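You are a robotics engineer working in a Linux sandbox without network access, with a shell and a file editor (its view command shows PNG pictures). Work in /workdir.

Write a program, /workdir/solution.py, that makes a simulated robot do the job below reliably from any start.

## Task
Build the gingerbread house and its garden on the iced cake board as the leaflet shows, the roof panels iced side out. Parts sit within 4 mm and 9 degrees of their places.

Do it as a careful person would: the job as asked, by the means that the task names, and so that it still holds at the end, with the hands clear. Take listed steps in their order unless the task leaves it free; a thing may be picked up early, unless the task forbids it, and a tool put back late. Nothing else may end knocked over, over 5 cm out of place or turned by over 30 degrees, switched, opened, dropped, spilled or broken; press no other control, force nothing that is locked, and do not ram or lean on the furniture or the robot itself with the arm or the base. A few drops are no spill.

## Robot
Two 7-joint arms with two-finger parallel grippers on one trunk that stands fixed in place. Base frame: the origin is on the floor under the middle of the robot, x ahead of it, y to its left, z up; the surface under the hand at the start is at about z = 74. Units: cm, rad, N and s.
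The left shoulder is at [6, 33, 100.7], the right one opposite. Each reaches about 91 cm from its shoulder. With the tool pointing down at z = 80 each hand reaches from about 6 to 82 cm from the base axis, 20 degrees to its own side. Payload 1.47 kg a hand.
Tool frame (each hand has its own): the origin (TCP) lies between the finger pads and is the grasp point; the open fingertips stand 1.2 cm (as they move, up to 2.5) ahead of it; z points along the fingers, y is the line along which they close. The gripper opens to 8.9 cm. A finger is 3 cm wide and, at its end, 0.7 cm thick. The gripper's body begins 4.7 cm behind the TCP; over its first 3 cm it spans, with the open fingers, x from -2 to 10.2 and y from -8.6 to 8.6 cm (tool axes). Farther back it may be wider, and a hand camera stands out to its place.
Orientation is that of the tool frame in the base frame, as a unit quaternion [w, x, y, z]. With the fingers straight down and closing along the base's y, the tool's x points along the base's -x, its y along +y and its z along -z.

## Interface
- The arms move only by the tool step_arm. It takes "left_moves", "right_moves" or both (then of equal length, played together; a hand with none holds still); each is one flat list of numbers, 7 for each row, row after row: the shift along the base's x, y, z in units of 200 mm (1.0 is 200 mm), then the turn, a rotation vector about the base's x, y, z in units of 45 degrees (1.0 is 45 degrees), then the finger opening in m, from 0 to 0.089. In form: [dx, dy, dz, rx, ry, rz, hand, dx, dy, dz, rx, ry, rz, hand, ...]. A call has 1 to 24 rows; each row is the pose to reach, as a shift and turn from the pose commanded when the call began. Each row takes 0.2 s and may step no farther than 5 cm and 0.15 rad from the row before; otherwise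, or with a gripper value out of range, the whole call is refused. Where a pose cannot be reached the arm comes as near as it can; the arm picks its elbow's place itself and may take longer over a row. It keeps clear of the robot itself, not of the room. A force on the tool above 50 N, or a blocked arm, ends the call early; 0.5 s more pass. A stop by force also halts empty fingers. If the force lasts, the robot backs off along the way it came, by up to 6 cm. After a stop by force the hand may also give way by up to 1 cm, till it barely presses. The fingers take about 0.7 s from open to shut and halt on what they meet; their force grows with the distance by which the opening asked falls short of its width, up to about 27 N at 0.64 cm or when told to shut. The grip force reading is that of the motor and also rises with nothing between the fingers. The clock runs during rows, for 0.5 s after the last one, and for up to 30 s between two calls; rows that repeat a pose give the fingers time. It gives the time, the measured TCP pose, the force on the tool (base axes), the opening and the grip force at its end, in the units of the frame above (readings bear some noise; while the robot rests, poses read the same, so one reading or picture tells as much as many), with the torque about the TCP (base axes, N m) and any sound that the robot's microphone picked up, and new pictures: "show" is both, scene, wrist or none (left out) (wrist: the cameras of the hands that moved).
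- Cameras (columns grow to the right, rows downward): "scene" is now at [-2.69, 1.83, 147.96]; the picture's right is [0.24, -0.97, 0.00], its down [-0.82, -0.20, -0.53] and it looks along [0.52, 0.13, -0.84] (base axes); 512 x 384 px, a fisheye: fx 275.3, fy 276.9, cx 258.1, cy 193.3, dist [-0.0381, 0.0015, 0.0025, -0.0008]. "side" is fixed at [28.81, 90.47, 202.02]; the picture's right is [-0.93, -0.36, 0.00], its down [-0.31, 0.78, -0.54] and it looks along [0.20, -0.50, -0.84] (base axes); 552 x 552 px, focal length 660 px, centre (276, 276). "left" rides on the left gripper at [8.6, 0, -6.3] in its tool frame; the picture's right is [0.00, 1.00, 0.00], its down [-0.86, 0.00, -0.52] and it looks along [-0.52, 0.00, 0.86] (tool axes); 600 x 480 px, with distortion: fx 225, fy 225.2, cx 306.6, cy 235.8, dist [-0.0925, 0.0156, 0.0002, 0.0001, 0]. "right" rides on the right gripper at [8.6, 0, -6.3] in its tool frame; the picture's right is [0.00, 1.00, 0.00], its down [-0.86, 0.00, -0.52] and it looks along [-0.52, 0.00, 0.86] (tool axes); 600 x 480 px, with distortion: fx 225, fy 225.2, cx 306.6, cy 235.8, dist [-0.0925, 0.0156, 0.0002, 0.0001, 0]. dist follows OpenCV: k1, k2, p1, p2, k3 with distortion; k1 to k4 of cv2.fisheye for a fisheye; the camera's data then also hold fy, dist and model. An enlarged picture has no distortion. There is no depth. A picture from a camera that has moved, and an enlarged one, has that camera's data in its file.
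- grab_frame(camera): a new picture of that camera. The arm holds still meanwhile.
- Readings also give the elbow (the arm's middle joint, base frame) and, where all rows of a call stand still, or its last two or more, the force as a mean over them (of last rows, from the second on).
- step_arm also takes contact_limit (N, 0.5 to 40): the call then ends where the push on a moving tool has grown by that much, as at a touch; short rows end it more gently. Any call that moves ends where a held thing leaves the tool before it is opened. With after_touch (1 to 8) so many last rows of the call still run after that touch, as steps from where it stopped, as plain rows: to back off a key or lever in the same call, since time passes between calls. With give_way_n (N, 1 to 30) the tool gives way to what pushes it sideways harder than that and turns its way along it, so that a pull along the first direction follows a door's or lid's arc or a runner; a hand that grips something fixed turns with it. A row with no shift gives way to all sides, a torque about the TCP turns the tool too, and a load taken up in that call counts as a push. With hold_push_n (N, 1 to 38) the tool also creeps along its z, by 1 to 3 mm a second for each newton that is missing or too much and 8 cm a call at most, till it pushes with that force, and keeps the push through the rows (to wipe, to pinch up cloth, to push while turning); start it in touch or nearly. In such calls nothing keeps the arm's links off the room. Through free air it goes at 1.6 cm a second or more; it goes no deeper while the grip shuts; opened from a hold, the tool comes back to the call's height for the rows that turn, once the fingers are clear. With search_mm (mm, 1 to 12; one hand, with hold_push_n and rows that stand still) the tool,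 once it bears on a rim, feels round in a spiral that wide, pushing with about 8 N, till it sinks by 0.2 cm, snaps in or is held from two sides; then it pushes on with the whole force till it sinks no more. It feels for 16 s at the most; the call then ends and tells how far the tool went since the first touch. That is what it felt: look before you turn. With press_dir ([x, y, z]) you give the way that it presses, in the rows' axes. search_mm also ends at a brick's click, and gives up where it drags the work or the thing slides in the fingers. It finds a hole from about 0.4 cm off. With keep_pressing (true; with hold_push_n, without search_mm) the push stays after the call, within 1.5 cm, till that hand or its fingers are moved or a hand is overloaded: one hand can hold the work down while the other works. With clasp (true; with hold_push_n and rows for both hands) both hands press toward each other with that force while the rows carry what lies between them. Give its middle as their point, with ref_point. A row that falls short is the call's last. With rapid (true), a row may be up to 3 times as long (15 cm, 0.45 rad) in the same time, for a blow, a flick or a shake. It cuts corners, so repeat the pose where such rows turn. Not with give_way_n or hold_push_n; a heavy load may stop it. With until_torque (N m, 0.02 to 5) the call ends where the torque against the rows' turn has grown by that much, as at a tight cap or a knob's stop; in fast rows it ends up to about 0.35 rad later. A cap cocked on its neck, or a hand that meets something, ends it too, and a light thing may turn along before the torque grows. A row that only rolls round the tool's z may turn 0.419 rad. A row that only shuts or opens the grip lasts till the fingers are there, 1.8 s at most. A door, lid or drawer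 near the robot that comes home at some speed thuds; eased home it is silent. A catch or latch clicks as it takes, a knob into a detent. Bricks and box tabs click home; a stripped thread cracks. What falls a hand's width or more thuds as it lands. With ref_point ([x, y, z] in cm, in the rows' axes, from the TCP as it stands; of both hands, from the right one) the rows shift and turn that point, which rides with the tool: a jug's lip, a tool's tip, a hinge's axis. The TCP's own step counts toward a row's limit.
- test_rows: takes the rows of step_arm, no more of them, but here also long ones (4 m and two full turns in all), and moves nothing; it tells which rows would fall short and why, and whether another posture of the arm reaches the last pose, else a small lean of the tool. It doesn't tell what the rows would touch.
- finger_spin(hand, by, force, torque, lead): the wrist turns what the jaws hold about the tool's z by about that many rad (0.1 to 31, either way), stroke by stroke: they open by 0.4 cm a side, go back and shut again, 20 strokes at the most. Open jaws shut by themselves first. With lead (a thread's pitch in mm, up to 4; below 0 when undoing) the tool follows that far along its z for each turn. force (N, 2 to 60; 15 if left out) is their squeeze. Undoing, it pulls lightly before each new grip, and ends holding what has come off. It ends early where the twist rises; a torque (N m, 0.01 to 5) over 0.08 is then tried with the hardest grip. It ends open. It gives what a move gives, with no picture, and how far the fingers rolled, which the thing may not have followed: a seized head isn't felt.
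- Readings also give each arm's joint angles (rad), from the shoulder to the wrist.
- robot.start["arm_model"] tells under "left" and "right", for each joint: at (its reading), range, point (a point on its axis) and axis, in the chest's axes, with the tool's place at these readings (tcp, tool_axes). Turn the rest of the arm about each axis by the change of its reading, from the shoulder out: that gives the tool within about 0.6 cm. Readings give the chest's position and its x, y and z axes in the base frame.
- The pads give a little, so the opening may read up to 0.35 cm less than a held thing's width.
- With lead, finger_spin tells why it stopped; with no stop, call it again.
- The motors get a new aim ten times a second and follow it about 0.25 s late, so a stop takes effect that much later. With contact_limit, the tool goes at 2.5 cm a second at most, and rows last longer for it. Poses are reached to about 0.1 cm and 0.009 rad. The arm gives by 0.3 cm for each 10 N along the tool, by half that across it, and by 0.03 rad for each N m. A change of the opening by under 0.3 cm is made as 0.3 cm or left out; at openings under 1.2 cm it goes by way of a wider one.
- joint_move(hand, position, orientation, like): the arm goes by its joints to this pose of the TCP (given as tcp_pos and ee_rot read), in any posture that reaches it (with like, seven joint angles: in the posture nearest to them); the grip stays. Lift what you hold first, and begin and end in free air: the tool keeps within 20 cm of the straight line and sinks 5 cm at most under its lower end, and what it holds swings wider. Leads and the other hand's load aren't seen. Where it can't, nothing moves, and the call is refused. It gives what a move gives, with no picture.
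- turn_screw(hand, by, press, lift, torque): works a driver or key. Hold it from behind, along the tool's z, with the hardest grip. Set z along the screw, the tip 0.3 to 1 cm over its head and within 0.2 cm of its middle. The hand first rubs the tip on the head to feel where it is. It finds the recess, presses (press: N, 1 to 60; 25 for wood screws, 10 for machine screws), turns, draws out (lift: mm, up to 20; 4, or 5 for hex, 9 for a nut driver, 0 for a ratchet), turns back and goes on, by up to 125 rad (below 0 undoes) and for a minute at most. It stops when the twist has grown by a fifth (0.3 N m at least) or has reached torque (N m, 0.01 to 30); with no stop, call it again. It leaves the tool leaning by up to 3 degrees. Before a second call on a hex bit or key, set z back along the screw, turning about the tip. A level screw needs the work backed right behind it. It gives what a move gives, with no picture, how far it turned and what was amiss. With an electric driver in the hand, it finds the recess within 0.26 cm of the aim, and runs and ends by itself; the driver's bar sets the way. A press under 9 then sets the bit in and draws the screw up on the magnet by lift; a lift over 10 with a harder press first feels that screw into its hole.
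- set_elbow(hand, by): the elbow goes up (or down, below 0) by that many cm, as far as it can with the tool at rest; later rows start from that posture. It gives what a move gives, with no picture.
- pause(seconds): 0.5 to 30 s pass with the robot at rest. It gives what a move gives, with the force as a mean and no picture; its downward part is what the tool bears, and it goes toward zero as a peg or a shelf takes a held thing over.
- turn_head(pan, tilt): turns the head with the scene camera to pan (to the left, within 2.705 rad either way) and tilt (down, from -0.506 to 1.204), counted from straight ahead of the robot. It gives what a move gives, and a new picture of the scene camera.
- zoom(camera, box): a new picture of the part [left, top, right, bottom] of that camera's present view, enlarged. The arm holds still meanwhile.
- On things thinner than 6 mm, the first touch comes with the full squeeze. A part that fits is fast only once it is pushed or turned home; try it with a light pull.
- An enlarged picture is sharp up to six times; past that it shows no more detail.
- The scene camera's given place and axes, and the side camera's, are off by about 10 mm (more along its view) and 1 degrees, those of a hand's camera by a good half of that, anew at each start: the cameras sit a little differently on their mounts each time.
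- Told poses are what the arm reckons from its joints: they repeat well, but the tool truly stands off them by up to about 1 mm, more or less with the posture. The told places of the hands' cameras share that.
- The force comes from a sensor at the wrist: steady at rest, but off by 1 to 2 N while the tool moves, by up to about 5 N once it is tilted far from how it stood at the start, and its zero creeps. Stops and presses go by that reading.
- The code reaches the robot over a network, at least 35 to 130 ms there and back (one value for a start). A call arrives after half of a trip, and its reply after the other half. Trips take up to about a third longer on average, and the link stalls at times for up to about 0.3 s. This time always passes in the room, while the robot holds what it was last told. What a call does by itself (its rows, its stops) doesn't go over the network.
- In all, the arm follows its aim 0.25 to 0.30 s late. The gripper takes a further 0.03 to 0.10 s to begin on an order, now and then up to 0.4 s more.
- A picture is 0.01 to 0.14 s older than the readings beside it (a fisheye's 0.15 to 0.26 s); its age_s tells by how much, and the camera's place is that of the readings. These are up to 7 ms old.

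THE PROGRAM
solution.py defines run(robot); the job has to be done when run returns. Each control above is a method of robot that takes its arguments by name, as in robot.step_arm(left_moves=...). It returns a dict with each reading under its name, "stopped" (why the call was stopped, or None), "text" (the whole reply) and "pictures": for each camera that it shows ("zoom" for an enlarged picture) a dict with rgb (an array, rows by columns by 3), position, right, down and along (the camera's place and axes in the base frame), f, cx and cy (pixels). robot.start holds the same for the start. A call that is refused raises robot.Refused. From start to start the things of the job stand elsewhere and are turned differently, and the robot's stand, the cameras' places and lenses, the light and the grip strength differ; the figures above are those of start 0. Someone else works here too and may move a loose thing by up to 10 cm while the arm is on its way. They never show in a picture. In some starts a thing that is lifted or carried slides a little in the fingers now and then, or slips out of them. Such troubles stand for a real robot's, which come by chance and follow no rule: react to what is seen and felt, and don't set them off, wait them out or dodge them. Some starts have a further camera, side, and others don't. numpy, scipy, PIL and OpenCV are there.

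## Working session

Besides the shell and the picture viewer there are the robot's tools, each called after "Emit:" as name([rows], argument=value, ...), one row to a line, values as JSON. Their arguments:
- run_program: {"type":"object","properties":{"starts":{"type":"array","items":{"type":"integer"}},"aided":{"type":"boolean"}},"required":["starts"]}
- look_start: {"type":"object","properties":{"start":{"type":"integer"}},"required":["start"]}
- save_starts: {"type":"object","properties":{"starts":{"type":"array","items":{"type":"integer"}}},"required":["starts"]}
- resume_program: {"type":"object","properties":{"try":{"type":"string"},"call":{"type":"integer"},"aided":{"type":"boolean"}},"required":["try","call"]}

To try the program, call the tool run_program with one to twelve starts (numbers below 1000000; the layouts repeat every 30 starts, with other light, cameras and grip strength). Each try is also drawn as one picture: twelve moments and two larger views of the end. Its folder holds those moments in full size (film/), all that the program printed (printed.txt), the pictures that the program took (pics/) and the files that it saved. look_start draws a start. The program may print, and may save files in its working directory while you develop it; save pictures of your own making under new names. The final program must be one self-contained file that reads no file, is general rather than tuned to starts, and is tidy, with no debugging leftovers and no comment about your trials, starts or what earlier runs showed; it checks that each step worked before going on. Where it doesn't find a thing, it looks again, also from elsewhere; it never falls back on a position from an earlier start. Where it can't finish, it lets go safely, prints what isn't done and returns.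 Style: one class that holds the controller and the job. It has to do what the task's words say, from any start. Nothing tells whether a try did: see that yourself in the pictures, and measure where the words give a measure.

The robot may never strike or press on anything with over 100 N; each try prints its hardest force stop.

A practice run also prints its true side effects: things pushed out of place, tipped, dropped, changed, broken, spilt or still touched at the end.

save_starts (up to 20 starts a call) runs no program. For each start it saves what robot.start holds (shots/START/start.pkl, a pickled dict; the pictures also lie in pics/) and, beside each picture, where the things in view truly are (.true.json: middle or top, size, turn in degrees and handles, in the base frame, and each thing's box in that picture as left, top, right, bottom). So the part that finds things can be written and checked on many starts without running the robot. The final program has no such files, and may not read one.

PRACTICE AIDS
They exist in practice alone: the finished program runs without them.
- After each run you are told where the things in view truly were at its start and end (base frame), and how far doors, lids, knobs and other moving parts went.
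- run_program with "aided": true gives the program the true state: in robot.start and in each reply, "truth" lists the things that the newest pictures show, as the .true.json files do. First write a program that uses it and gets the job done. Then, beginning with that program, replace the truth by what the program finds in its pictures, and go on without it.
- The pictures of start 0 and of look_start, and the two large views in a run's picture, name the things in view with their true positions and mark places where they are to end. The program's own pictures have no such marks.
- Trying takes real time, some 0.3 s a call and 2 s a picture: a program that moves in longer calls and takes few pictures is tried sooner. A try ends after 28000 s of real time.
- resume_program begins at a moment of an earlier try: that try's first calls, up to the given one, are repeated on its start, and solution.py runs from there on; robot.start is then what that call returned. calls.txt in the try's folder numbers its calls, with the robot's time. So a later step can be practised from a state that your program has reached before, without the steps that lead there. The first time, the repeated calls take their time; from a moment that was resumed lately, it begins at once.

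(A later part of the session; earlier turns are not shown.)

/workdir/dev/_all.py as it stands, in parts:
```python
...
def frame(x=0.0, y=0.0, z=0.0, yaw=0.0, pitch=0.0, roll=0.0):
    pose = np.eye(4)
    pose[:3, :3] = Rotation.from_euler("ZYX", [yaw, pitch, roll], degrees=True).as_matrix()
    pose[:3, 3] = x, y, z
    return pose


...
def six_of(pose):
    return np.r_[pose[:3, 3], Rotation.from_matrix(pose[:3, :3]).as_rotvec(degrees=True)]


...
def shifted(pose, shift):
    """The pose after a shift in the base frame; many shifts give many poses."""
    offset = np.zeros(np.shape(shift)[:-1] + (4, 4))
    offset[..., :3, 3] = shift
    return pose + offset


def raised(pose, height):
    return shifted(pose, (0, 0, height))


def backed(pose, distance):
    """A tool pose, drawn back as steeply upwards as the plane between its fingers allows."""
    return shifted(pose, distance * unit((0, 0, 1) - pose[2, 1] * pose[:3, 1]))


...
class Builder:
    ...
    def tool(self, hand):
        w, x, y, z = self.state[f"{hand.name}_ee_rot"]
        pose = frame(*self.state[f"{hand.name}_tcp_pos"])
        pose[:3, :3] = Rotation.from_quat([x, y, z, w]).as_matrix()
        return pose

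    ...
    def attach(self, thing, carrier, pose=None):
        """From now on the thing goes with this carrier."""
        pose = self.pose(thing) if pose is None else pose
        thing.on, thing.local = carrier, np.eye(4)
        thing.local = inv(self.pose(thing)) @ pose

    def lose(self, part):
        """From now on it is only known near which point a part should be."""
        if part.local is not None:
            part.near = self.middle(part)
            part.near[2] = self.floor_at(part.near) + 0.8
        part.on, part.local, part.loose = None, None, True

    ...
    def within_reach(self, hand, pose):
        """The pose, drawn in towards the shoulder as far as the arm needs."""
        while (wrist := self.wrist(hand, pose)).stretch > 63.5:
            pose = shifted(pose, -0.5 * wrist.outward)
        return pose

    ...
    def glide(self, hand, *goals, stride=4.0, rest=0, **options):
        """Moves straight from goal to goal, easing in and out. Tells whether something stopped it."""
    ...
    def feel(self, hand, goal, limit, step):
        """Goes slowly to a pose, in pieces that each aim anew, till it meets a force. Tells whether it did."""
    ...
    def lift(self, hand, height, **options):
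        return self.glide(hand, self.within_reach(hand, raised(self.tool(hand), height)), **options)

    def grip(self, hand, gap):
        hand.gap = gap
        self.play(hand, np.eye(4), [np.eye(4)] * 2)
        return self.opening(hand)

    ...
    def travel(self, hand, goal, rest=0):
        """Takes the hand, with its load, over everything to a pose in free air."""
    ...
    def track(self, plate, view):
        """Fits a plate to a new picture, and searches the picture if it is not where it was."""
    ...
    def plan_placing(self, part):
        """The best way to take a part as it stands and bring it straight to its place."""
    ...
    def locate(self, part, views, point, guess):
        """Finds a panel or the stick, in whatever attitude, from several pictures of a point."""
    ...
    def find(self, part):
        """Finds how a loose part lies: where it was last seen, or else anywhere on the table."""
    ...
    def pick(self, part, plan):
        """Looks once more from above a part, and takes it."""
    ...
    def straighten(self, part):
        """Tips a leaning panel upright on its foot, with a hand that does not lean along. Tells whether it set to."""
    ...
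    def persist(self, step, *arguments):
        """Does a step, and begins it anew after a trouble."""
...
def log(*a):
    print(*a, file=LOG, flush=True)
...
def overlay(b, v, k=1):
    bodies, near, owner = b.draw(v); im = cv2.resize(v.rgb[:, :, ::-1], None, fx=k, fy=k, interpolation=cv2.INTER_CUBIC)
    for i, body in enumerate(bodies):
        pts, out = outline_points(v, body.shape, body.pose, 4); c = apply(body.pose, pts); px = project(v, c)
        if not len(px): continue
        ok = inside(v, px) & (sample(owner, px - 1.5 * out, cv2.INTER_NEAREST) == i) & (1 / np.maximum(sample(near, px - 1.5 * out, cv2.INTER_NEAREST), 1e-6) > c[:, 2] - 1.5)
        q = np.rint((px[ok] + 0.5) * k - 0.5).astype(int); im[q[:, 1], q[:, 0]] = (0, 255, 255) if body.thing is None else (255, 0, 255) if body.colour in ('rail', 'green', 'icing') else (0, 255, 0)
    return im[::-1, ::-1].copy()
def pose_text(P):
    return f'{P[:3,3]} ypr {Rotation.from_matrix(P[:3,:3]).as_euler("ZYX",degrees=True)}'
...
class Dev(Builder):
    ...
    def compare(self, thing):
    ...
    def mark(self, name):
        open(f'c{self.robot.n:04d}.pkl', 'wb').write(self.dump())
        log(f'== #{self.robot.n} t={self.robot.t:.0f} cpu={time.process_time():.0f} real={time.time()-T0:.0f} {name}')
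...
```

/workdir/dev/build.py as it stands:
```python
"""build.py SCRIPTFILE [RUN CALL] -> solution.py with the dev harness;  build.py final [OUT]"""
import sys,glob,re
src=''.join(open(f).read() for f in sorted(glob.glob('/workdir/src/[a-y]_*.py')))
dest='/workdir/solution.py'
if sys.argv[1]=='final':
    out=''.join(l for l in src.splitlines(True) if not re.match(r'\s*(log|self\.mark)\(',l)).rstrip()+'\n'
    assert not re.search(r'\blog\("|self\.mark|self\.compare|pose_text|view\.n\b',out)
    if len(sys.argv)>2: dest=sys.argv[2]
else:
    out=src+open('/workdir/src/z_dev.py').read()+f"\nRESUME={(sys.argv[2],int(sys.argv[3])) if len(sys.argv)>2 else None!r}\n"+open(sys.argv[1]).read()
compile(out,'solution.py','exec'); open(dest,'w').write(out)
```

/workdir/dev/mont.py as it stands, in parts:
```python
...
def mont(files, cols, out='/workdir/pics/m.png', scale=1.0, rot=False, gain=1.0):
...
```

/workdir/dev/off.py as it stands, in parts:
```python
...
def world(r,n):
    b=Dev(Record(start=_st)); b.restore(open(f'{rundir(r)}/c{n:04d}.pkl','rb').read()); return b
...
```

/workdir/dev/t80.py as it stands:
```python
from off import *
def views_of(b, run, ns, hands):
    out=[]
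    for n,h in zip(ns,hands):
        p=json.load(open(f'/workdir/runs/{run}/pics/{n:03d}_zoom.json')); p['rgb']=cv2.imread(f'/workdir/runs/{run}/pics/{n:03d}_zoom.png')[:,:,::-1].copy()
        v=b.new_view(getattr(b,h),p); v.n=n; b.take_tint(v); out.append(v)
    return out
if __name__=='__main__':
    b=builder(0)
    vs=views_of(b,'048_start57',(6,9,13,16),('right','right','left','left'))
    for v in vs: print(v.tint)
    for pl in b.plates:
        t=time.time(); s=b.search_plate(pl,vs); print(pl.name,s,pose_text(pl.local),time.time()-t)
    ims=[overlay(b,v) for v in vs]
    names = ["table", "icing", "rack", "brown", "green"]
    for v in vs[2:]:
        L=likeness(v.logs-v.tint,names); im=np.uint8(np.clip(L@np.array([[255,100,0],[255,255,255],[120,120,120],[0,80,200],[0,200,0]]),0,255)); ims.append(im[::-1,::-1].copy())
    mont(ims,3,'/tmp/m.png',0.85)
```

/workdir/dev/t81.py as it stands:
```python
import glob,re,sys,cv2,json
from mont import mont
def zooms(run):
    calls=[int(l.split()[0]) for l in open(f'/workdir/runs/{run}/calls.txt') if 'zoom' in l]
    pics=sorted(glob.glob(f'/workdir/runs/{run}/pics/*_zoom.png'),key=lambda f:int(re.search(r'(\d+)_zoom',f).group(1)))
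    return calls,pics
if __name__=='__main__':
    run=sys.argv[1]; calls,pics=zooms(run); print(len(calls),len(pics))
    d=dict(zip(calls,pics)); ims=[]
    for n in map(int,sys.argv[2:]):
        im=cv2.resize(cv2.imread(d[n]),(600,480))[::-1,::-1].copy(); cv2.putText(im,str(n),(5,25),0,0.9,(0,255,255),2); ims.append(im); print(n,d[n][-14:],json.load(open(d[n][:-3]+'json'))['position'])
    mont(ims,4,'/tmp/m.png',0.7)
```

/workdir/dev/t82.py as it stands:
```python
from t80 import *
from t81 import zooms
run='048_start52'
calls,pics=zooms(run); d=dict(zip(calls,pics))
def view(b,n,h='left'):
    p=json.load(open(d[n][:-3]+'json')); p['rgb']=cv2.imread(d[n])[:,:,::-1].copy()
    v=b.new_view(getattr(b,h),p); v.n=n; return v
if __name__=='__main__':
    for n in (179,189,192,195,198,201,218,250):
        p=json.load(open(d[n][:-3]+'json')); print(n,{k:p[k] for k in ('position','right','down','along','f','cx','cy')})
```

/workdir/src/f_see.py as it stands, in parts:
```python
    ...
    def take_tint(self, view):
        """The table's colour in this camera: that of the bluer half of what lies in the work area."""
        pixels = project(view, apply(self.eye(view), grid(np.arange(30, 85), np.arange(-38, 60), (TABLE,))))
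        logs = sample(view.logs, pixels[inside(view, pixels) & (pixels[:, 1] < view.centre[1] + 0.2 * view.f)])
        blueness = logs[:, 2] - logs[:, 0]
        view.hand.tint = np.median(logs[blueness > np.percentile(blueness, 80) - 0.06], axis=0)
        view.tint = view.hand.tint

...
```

Emit:
resume_program(try="049_start52", call=203, aided=true)

```text
start 52: the program ran to its end; ended at 609 s after 37 calls; force stops 0; side effects: none; picture: runs/050_start52/film.png
truly, at the start (base frame, cm): iced cake board middle [66.6, 6.5, 75.0], turned -92.0 degrees; gingerbread wall middle [51.7, 46.0, 78.2], turned -91.0 degrees; gingerbread gable middle [69.5, 39.2, 80.9], turned -91.0 degrees; gingerbread roof panel middle [57.5, 39.5, 79.2], turned -91.0 degrees; tree foot middle [70.5, -20.3, 77.5], turned -92.0 degrees; tree top middle [76.0, -20.6, 78.8], turned -92.0 degrees; gingerbread man middle [65.0, -20.1, 78.1], turned -92.0 degrees; gingerbread fence middle [59.5, -19.4, 76.6], turned -92.0 degrees; gingerbread wall middle [51.4, 33.2, 78.2], turned -91.0 degrees; gingerbread gable middle [75.0, 39.1, 80.9], turned -91.0 degrees; gingerbread roof panel middle [63.3, 39.4, 79.2], turned -91.0 degrees; tree foot middle [70.1, -30.3, 77.5], turned -92.0 degrees; tree top middle [75.6, -30.6, 78.8], turned -92.0 degrees; gingerbread man middle [64.6, -30.1, 78.1], turned -92.0 degrees; gingerbread fence middle [59.1, -30.4, 76.6], turned -92.0 degrees; candy stick middle [65.8, 28.9, 76.3], turned -1.0 degrees
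truly, at the end (base frame, cm): iced cake board middle [50.3, 6.4, 75.0], turned -92.0 degrees; gingerbread wall middle [55.0, 10.8, 78.6], turned 178.0 degrees; gingerbread gable middle [58.4, 6.2, 81.3], turned -92.0 degrees; gingerbread roof panel middle [54.8, 39.4, 79.2], turned -92.0 degrees; tree foot middle [66.2, -21.9, 77.5], turned -93.0 degrees; tree top middle [71.6, -22.1, 78.8], turned -93.0 degrees; gingerbread man middle [60.7, -21.6, 78.1], turned -93.0 degrees; gingerbread fence middle [55.2, -20.9, 76.6], turned -93.0 degrees; gingerbread wall middle [54.7, 1.8, 78.6], turned 178.0 degrees; gingerbread gable middle [51.3, 6.4, 81.3], turned -92.0 degrees; gingerbread roof panel middle [60.6, 39.3, 79.2], turned -92.0 degrees; tree foot middle [65.7, -31.9, 77.5], turned -93.0 degrees; tree top middle [71.1, -32.1, 78.8], turned -93.0 degrees; gingerbread man middle [60.2, -31.6, 78.1], turned -93.0 degrees; gingerbread fence middle [54.7, -31.8, 76.6], turned -93.0 degrees; candy stick middle [62.9, 28.8, 76.3], turned -2.0 degrees
```

```bash
cd /workdir; cut -c1-220 runs/050_start52/log.txt
```

```text
   #207 stopped: stopped in row 9 (left hand): the force on the tool changed by as much as was asked; the c
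leaned  true-belief [-0.03  0.47  0.  ] yaw -0.5 tilt 6
== #208 t=522 cpu=2 real=513 leaned
   fit gable v[214, 217, 220] reach 0.5 support 0.34 moved [-0.    0.2  -0.15  0.3  -0.86 -0.07]  true-belief [0.06 0.3  0.15] yaw -0.4 tilt 6
   expected 0.34 0.89
   fit gable v[214, 217, 220] reach 0.6 support 0.71 moved [-0.03 -0.18 -0.67 -1.11  0.64  0.96]  true-belief [-0.04 -0.2   0.03] yaw -0.5 tilt 6
   located 1.58 0.71 [72.49 38.83 74.98] ypr [-91.52  -0.35  -4.92]
   fit gable v[214, 217, 220] reach 0.6 support 0.19 moved [-0.03  0.28 -0.26  2.   -2.33  2.09]  true-belief [-0.07 -0.08 -1.92] yaw -6.9 tilt 6
   located 1.57 0.19 [72.99 35.87 83.48] ypr [ 94.87 -50.54 177.87]
   fit gable v[214, 217, 220] reach 0.6 support 0.14 moved [ 0.04 -0.13 -0.06 -0.22  3.72 -1.57]  true-belief [-0.86  0.14 -1.4 ] yaw -0.2 tilt 6
   located 1.58 0.14 [72.89 43.34 82.03] ypr [  88.15   64.91 -178.97]
   misplacement [-33.07  20.74  -0.35] 4.9
   plan 6.7 left [72.49 38.83 75.07] ypr [-91.52  -0.35  -4.92] [ 0.   0.  10.6] ypr [ -0.  12. 180.]
   fit gable v[222] reach 0.3 support 0.85 moved [-0.02 -0.11 -0.   -0.   -0.   -0.21]  true-belief [-0.02 -0.07 -0.06] yaw -0.3 tilt 6
   coverage 0.89  true-belief [-0.02 -0.07 -0.06] yaw -0.3 tilt 6
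   servo 2x [ 0.04  0.04  0.01 -0.22 -0.41  0.19]
   gripped 0 0.6 27.6
   hover 0.6 27.3  true-belief [ 0.02  0.02 -0.73] yaw -0.4 tilt 1
   fit board v[231] reach 0.6 support 0.94 moved [-0.03 -0.02 -0.03 -0.1  -0.1   0.  ]  true-belief [-0.   -0.04  0.03] yaw -0.5 tilt 0
   bearers []
   servo 1x [-0.05  0.01  0.    0.25  0.07  0.  ]
   #236 stopped: stopped in row 16 (left hand): the force on the tool changed by as much as was asked; the 
   sank [-0.17 -0.04 -0.8   0.42  0.22  0.07] 0.82 [-0.1, 0.2, 1.0]  true-belief [-0.06 -0.01 -0.72] yaw -0.3 tilt 1
   fit board v[240] reach 0.6 support 0.93 moved [-0.01  0.02  0.01 -0.1  -0.09 -0.01]  true-belief [ 0.01 -0.06 -0.01] yaw -0.5 tilt 0
   fit gable v[240] reach 0.5 support 0.95 moved [ 0.04  0.06 -0.04 -0.24 -0.14  0.01]  TRUE [-0.03  0.1  -0.  ] true-belief [-0.04 -0.04  0.04] yaw -0.5 tilt 0
   verify gable 0.95 0.94 False  TRUE [-0.03  0.1  -0.  ] true-belief [-0.04 -0.04  0.04] yaw -0.5 tilt 0
   misplacement [ 0.03  0.08 -0.04] 0.3
== #240 t=609 cpu=14 real=622 put gable
== #240 t=609 cpu=15 real=622 end
```

```bash
cd /workdir/dev && cat > t84.py <<'E'
from t82 import *
b=world('049_start52',203)
vs=[view(b,n) for n in (192,195,198)]; w=view(b,189); b.take_tint(w)
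part=b.parts[3]; b.lose(part)
print(pose_text(b.plates[1].local)); b.track(b.plates[1],w); print(pose_text(b.plates[1].local))
print(b.locate(part,vs,part.near,None), pose_text(b.pose(part)), six_of(inv(b.plates[1].local@part.home)@b.pose(part)))
print('plan',b.plan_placing(part).cost)
ims=[overlay(b,v) for v in vs]
mont(ims,3,'/tmp/m.png',1.0)
class Stop(Exception): pass
def trav(hand,goal,rest=0): print('travel',pose_text(goal)); raise Stop
b.travel=trav
try: print(b.straighten(part))
except Stop: pass
E
python t84.py
cat > s9.py <<'E'
def script(b):
    part, hand = b.parts[3], b.left
    plan = b.plan_placing(part); hand.gap = 3.0
    pose = b.pose(part) @ plan.grasp
    out = b.pose(part)[:3, 1] * np.sign(b.pose(part)[0, 1])
    b.pick(part, plan)
    up = b.pose(part); lean = 17 * -np.sign(up[0, 1])
    goal = raised(up, -1.6) @ frame(roll=lean)
    b.glide(hand, raised(up, -1.55) @ inv(part.local), stride=0.6)
    b.feel(hand, shifted(b.tool(hand), 2.2 * out), 2, 0.3)
    b.grip(hand, 3.0); b.attach(part, part.rack)
    b.lift(hand, 7, stride=1.0)
    log('leaned', b.compare(part)); b.lose(part); b.mark('leaned')
    b.find(part); log(b.compare(part))
    log('did', b.straighten(part), b.compare(part))
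    b.persist(b.catch_up, b.parts[:4])
E
python build.py /workdir/dev/s9.py 049_start52 203
```

```text
[60.33 39.2  74.  ] ypr [-91.51   0.     0.  ]
   fit house rack v[189] reach 0.6 support 0.77 moved [ 0.05  0.15 -0.37  0.07  0.02 -0.49] 
[60.48 39.15 74.  ] ypr [-92.   0.   0.]
   fit gable v[192, 195, 198] reach 0.6 support 0.75 moved [ 0.04 -0.04 -0.51 -1.5   0.02  1.07]  true-belief [-0.23 -1.93 -0.81] yaw -0.3 tilt 0
   located 1.66 0.75 [72.46 38.66 75.46] ypr [-91.71  -0.06 -18.96]
   fit gable v[192, 195, 198] reach 0.6 support 0.13 moved [ 0.21 -0.3  -0.02 -3.14 -2.08 -1.72]  true-belief [-0.17 -1.61 -1.81] yaw -30.6 tilt 0
   located 1.66 0.13 [73.88 42.89 81.88] ypr [ 118.64   67.1  -152.85]
   fit gable v[192, 195, 198] reach 0.6 support 0.20 moved [-0.   -0.09  0.11 -1.09 -4.4   3.  ]  true-belief [ 0.13 -1.55 -1.71] yaw 7.5 tilt 0
   located 1.64 0.2 [74.37 35.64 83.15] ypr [  80.52  -49.99 -165.06]
True [72.46 38.66 75.46] ypr [-91.71  -0.06 -18.96] [  0.07  -0.01   0.46 -18.96  -0.11   0.27]
plan inf
   straighten -19.0 3.6 left 5.526257662296486 [ 3.36 -0.1   0.  ]  true-belief [-0.23 -1.93 -0.81] yaw -0.3 tilt 0
travel [75.33 38.6  93.06] ypr [ 88.29 -23.94 180.  ]
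```

View /tmp/m.png

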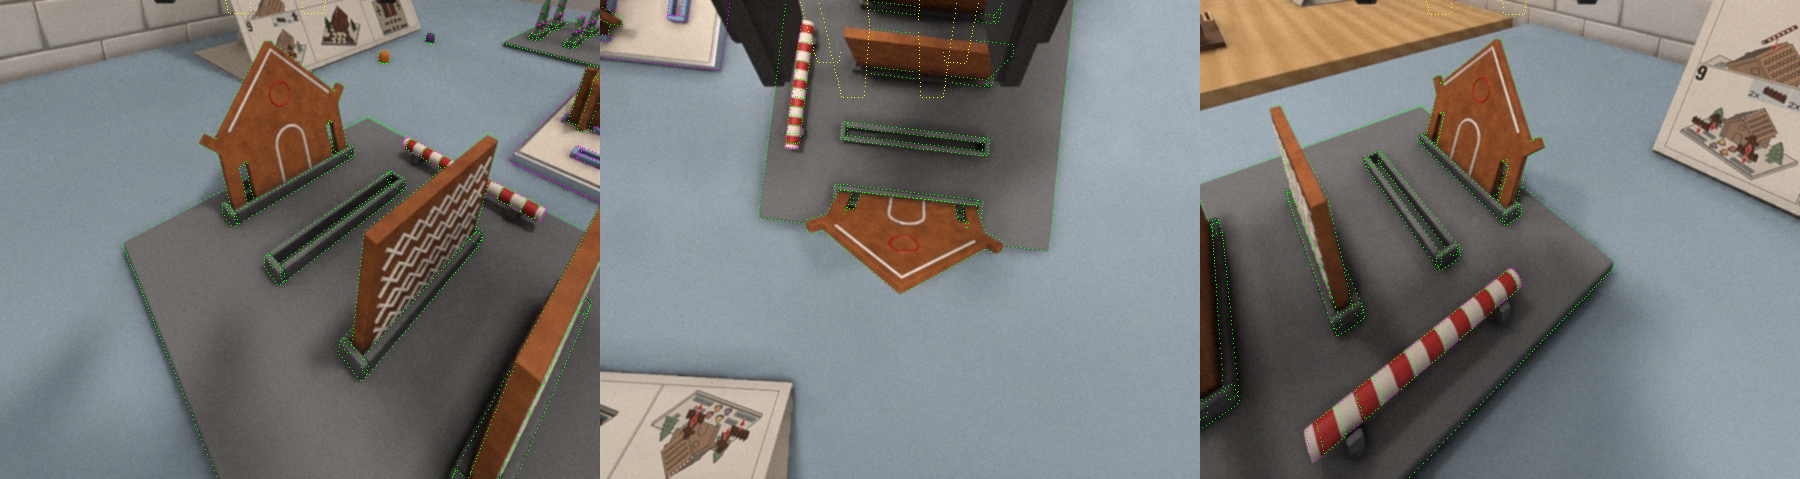

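Emit:
resume_program(try="049_start52", call=203, aided=true)

```text
start 52: the program ran to its end; ended at 656 s after 56 calls; force stops 0; side effects: none; picture: runs/051_start52/film.png
truly, at the start (base frame, cm): iced cake board middle [66.6, 6.5, 75.0], turned -92.0 degrees; gingerbread wall middle [51.7, 46.0, 78.2], turned -91.0 degrees; gingerbread gable middle [69.5, 39.2, 80.9], turned -91.0 degrees; gingerbread roof panel middle [57.5, 39.5, 79.2], turned -91.0 degrees; tree foot middle [70.5, -20.3, 77.5], turned -92.0 degrees; tree top middle [76.0, -20.6, 78.8], turned -92.0 degrees; gingerbread man middle [65.0, -20.1, 78.1], turned -92.0 degrees; gingerbread fence middle [59.5, -19.4, 76.6], turned -92.0 degrees; gingerbread wall middle [51.4, 33.2, 78.2], turned -91.0 degrees; gingerbread gable middle [75.0, 39.1, 80.9], turned -91.0 degrees; gingerbread roof panel middle [63.3, 39.4, 79.2], turned -91.0 degrees; tree foot middle [70.1, -30.3, 77.5], turned -92.0 degrees; tree top middle [75.6, -30.6, 78.8], turned -92.0 degrees; gingerbread man middle [64.6, -30.1, 78.1], turned -92.0 degrees; gingerbread fence middle [59.1, -30.4, 76.6], turned -92.0 degrees; candy stick middle [65.8, 28.9, 76.3], turned -1.0 degrees
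truly, at the end (base frame, cm): iced cake board middle [50.3, 6.4, 75.0], turned -92.0 degrees; gingerbread wall middle [54.9, 10.8, 78.6], turned 178.0 degrees; gingerbread gable middle [58.4, 6.2, 81.3], turned -92.0 degrees; gingerbread roof panel middle [54.8, 39.4, 79.2], turned -92.0 degrees; tree foot middle [66.2, -21.9, 77.5], turned -93.0 degrees; tree top middle [71.6, -22.1, 78.8], turned -93.0 degrees; gingerbread man middle [60.7, -21.6, 78.1], turned -93.0 degrees; gingerbread fence middle [55.2, -20.9, 76.6], turned -93.0 degrees; gingerbread wall middle [54.7, 1.8, 78.6], turned 179.0 degrees; gingerbread gable middle [51.3, 6.4, 81.3], turned -91.0 degrees; gingerbread roof panel middle [60.6, 39.3, 79.2], turned -92.0 degrees; tree foot middle [65.7, -31.9, 77.5], turned -93.0 degrees; tree top middle [71.1, -32.1, 78.8], turned -93.0 degrees; gingerbread man middle [60.2, -31.6, 78.1], turned -93.0 degrees; gingerbread fence middle [54.7, -31.8, 76.6], turned -93.0 degrees; candy stick middle [62.9, 28.8, 76.3], turned -2.0 degrees
```

```bash
cd /workdir; cut -c1-200 runs/051_start52/log.txt | grep -v "servo\|fit board"
```

```text
   fit house rack v[206] reach 0.6 support 0.79 moved [-0.01 -0.01 -0.13  0.11 -0.08 -0.  ] 
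   coverage 0.96  true-belief [-0.   -0.02  0.  ] yaw -0.5 tilt 0
   gripped 0 0.6 27.4
   #213 stopped: stopped in row 2 (left hand): the force on the tool changed by as much as was asked; the c
leaned  true-belief [-0.06 -0.15 -0.44] yaw -0.5 tilt 0
== #215 t=531 cpu=3 real=28 leaned
   fit gable v[221, 224, 227] reach 0.5 support 0.78 moved [ 0.05  0.16 -0.04  0.36 -0.05  0.23]  true-belief [-0.05 -0.14  0.04] yaw -0.7 tilt 0
   expected 0.78 0.88
 true-belief [-0.05 -0.14 -0.01] yaw -0.7 tilt 0
did False  true-belief [-0.05 -0.14 -0.01] yaw -0.7 tilt 0
   fit gable v[231, 235, 237] reach 0.5 support 0.86 moved [-0.06 -0.13 -0.04 -0.42  0.01 -0.32]  true-belief [ 0.01 -0.06  0.03] yaw -0.4 tilt 0
   expected 0.86 0.88
   misplacement [-33.11  20.24  -0.4 ] 0.1
   plan 0.9 left [72.36 38.9  75.  ] ypr [-91.61  -0.04  -0.06] [ 0.   0.  10.6] ypr [ -0.   0. 180.]
   fit gable v[239] reach 0.3 support 0.95 moved [ 0.07  0.    0.   -0.    0.    0.12]  true-belief [-0.06 -0.06 -0.  ] yaw -0.5 tilt 0
   coverage 0.86  true-belief [-0.06 -0.06 -0.  ] yaw -0.5 tilt 0
   gripped 0 0.6 27.3
   hover 0.6 27.3  true-belief [-0.05 -0.03 -0.04] yaw -0.2 tilt 0
   bearers []
   sank [ 0.08 -0.04 -0.03  0.32 -0.   -0.23] 0.03 [0.0, -0.2, 2.1]  true-belief [-0.11  0.   -0.03] yaw 0.3 tilt 0
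   fit gable v[259] reach 0.5 support 0.79 moved [ 0.08  0.15 -0.07  0.28 -0.42  0.29]  TRUE [-0.03  0.1  -0.  ] true-belief [-0.08 -0.06  0.07] yaw 0.2 tilt 0
   verify gable 0.79 0.93 False  TRUE [-0.03  0.1  -0.  ] true-belief [-0.08 -0.06  0.07] yaw 0.2 tilt 0
   misplacement [ 0.05  0.13 -0.07] 0.5
== #259 t=656 cpu=19 real=187 put gable
== #259 t=656 cpu=19 real=187 end
```

```bash
cd /workdir/dev && cat > s9.py <<'E'
def script(b):
    part, hand = b.parts[3], b.left
    plan = b.plan_placing(part); hand.gap = 3.0
    pose = b.pose(part) @ plan.grasp
    b.travel(hand, b.within_reach(hand, backed(pose, 7)), rest=2)
    b.glide(hand, pose, stride=1.5)
    out = b.pose(part)[:3, 1] * np.sign(b.pose(part)[0, 1])
    b.feel(hand, shifted(pose, 4.2 * out), 6, 0.3)
    b.lift(hand, 7, stride=1.0)
    log('leaned', b.compare(part)); b.lose(part); b.mark('leaned')
    b.find(part); log(b.compare(part))
    log('did', b.straighten(part), b.compare(part))
    b.find(part); log(b.compare(part), b.plan_placing(part).cost)
E
python build.py /workdir/dev/s9.py 049_start52 203
```

```text
(no output)
```

Emit:
resume_program(try="049_start52", call=203, aided=true)

```text
start 52: the program ran to its end; ended at 618 s after 36 calls; force stops 0; side effects: none; picture: runs/052_start52/film.png
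truly, at the start (base frame, cm): iced cake board middle [66.6, 6.5, 75.0], turned -92.0 degrees; gingerbread wall middle [51.7, 46.0, 78.2], turned -91.0 degrees; gingerbread gable middle [69.5, 39.2, 80.9], turned -91.0 degrees; gingerbread roof panel middle [57.5, 39.5, 79.2], turned -91.0 degrees; tree foot middle [70.5, -20.3, 77.5], turned -92.0 degrees; tree top middle [76.0, -20.6, 78.8], turned -92.0 degrees; gingerbread man middle [65.0, -20.1, 78.1], turned -92.0 degrees; gingerbread fence middle [59.5, -19.4, 76.6], turned -92.0 degrees; gingerbread wall middle [51.4, 33.2, 78.2], turned -91.0 degrees; gingerbread gable middle [75.0, 39.1, 80.9], turned -91.0 degrees; gingerbread roof panel middle [63.3, 39.4, 79.2], turned -91.0 degrees; tree foot middle [70.1, -30.3, 77.5], turned -92.0 degrees; tree top middle [75.6, -30.6, 78.8], turned -92.0 degrees; gingerbread man middle [64.6, -30.1, 78.1], turned -92.0 degrees; gingerbread fence middle [59.1, -30.4, 76.6], turned -92.0 degrees; candy stick middle [65.8, 28.9, 76.3], turned -1.0 degrees
truly, at the end (base frame, cm): iced cake board middle [50.3, 6.4, 75.0], turned -92.0 degrees; gingerbread wall middle [55.0, 10.8, 78.6], turned 179.0 degrees; gingerbread gable middle [58.4, 6.2, 81.3], turned -92.0 degrees; gingerbread roof panel middle [54.8, 39.4, 79.2], turned -92.0 degrees; tree foot middle [66.2, -21.9, 77.5], turned -93.0 degrees; tree top middle [71.6, -22.1, 78.8], turned -93.0 degrees; gingerbread man middle [60.7, -21.6, 78.1], turned -93.0 degrees; gingerbread fence middle [55.2, -20.9, 76.6], turned -93.0 degrees; gingerbread wall middle [54.7, 1.8, 78.6], turned 179.0 degrees; gingerbread gable middle [72.3, 38.9, 80.9], turned -92.0 degrees; gingerbread roof panel middle [60.6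, 39.3, 79.2], turned -92.0 degrees; tree foot middle [65.7, -31.9, 77.5], turned -93.0 degrees; tree top middle [71.1, -32.1, 78.8], turned -93.0 degrees; gingerbread man middle [60.2, -31.6, 78.1], turned -93.0 degrees; gingerbread fence middle [54.7, -31.8, 76.6], turned -93.0 degrees; candy stick middle [63.0, 28.8, 76.3], turned -2.0 degrees
```

```bash
cd /workdir; cut -c1-200 runs/052_start52/log.txt | grep -v "fit board"
```

```text
   #207 stopped: stopped in row 10 (left hand): the force on the tool changed by as much as was asked; the 
leaned  true-belief [-0.03  0.47  0.  ] yaw -0.5 tilt 6
== #208 t=522 cpu=2 real=15 leaned
   fit gable v[214, 217, 220] reach 0.5 support 0.33 moved [-0.    0.21 -0.18  0.73 -1.08 -0.16]  true-belief [0.09 0.34 0.18] yaw -0.3 tilt 6
   expected 0.33 0.89
   fit gable v[214, 217, 220] reach 0.6 support 0.71 moved [ 0.1   0.35 -0.58  2.47 -1.76  1.77]  true-belief [0.04 0.21 0.05] yaw -0.5 tilt 6
   located 1.59 0.71 [72.49 38.83 74.96] ypr [88.48  0.32  4.95]
   fit gable v[214, 217, 220] reach 0.6 support 0.22 moved [-0.44 -0.06 -0.12 -1.25  3.67 -0.35]  true-belief [-0.73  0.26 -2.18] yaw -4.9 tilt 6
   located 1.59 0.22 [73.3  35.46 82.44] ypr [-87.12  54.88 179.01]
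   fit gable v[214, 217, 220] reach 0.6 support 0.13 moved [-0.02  0.05 -0.03 -0.69 -4.36 -2.87]  true-belief [ 0.91  0.02 -1.69] yaw -4.2 tilt 6
   located 1.58 0.13 [72.94 43.06 82.01] ypr [-87.77 -62.84 176.17]
 true-belief [ 0.04  0.2  -0.06] yaw -0.5 tilt 6
   straighten 4.9 3.6 left 0.9430603068657715 [ 0.85 -0.02 -0.  ]  true-belief [ 0.04  0.2  -0.06] yaw -0.5 tilt 6
   servo 1x [ 0.01 -0.01 -0.01 -0.11 -0.07 -0.17]
did True  true-belief [ 0.03  0.19 -0.06] yaw -0.5 tilt 0
   fit gable v[233, 237, 239] reach 0.5 support 0.74 moved [ 0.09  0.12 -0.09  0.06 -0.37 -0.2 ]  true-belief [-0.03  0.07  0.02] yaw -0.3 tilt 0
   expected 0.74 0.89
 true-belief [-0.03  0.07 -0.01] yaw -0.3 tilt 0 0.9523338114907637
== #239 t=618 cpu=20 real=124 end
```

```bash
cd /workdir && python dev/build.py final && cp solution.py dev/final_v3.py && wc solution.py && awk 'length>120' solution.py | wc -l; python - <<'E'
import ast,re,collections
s=open('/workdir/solution.py').read(); t=ast.parse(s)
words=collections.Counter(re.findall(r'\w+',s))
print([n.name for n in ast.walk(t) if isinstance(n,(ast.FunctionDef,ast.ClassDef)) and words[n.name]<2])
for f in ast.walk(t):
    if isinstance(f,ast.FunctionDef):
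        st={n.id for n in ast.walk(f) if isinstance(n,ast.Name) and isinstance(n.ctx,ast.Store)}; ld={n.id for n in ast.walk(f) if isinstance(n,ast.Name) and isinstance(n.ctx,ast.Load)}
        if st-ld-{'_'}: print(f.name,st-ld)
E
sed -n 1,20p solution.py
```

```text
  2090  13299 111515 solution.py
0
['__init__']
"""Builds the gingerbread house and its garden on the iced cake board.

Lengths are in cm and angles in degrees. A pose is a 4 x 4 matrix. A panel's own frame has its
origin in the middle of its lower edge, x along that edge, y through the panel and z up.
"""
import contextlib
import functools
import itertools
from types import SimpleNamespace as Record

import cv2
import numpy as np
from numpy.linalg import inv, norm
from scipy.optimize import least_squares
from scipy.spatial.transform import Rotation


# ---------------------------------------------------------------- geometry

def frame(x=0.0, y=0.0, z=0.0, yaw=0.0, pitch=0.0, roll=0.0):
```

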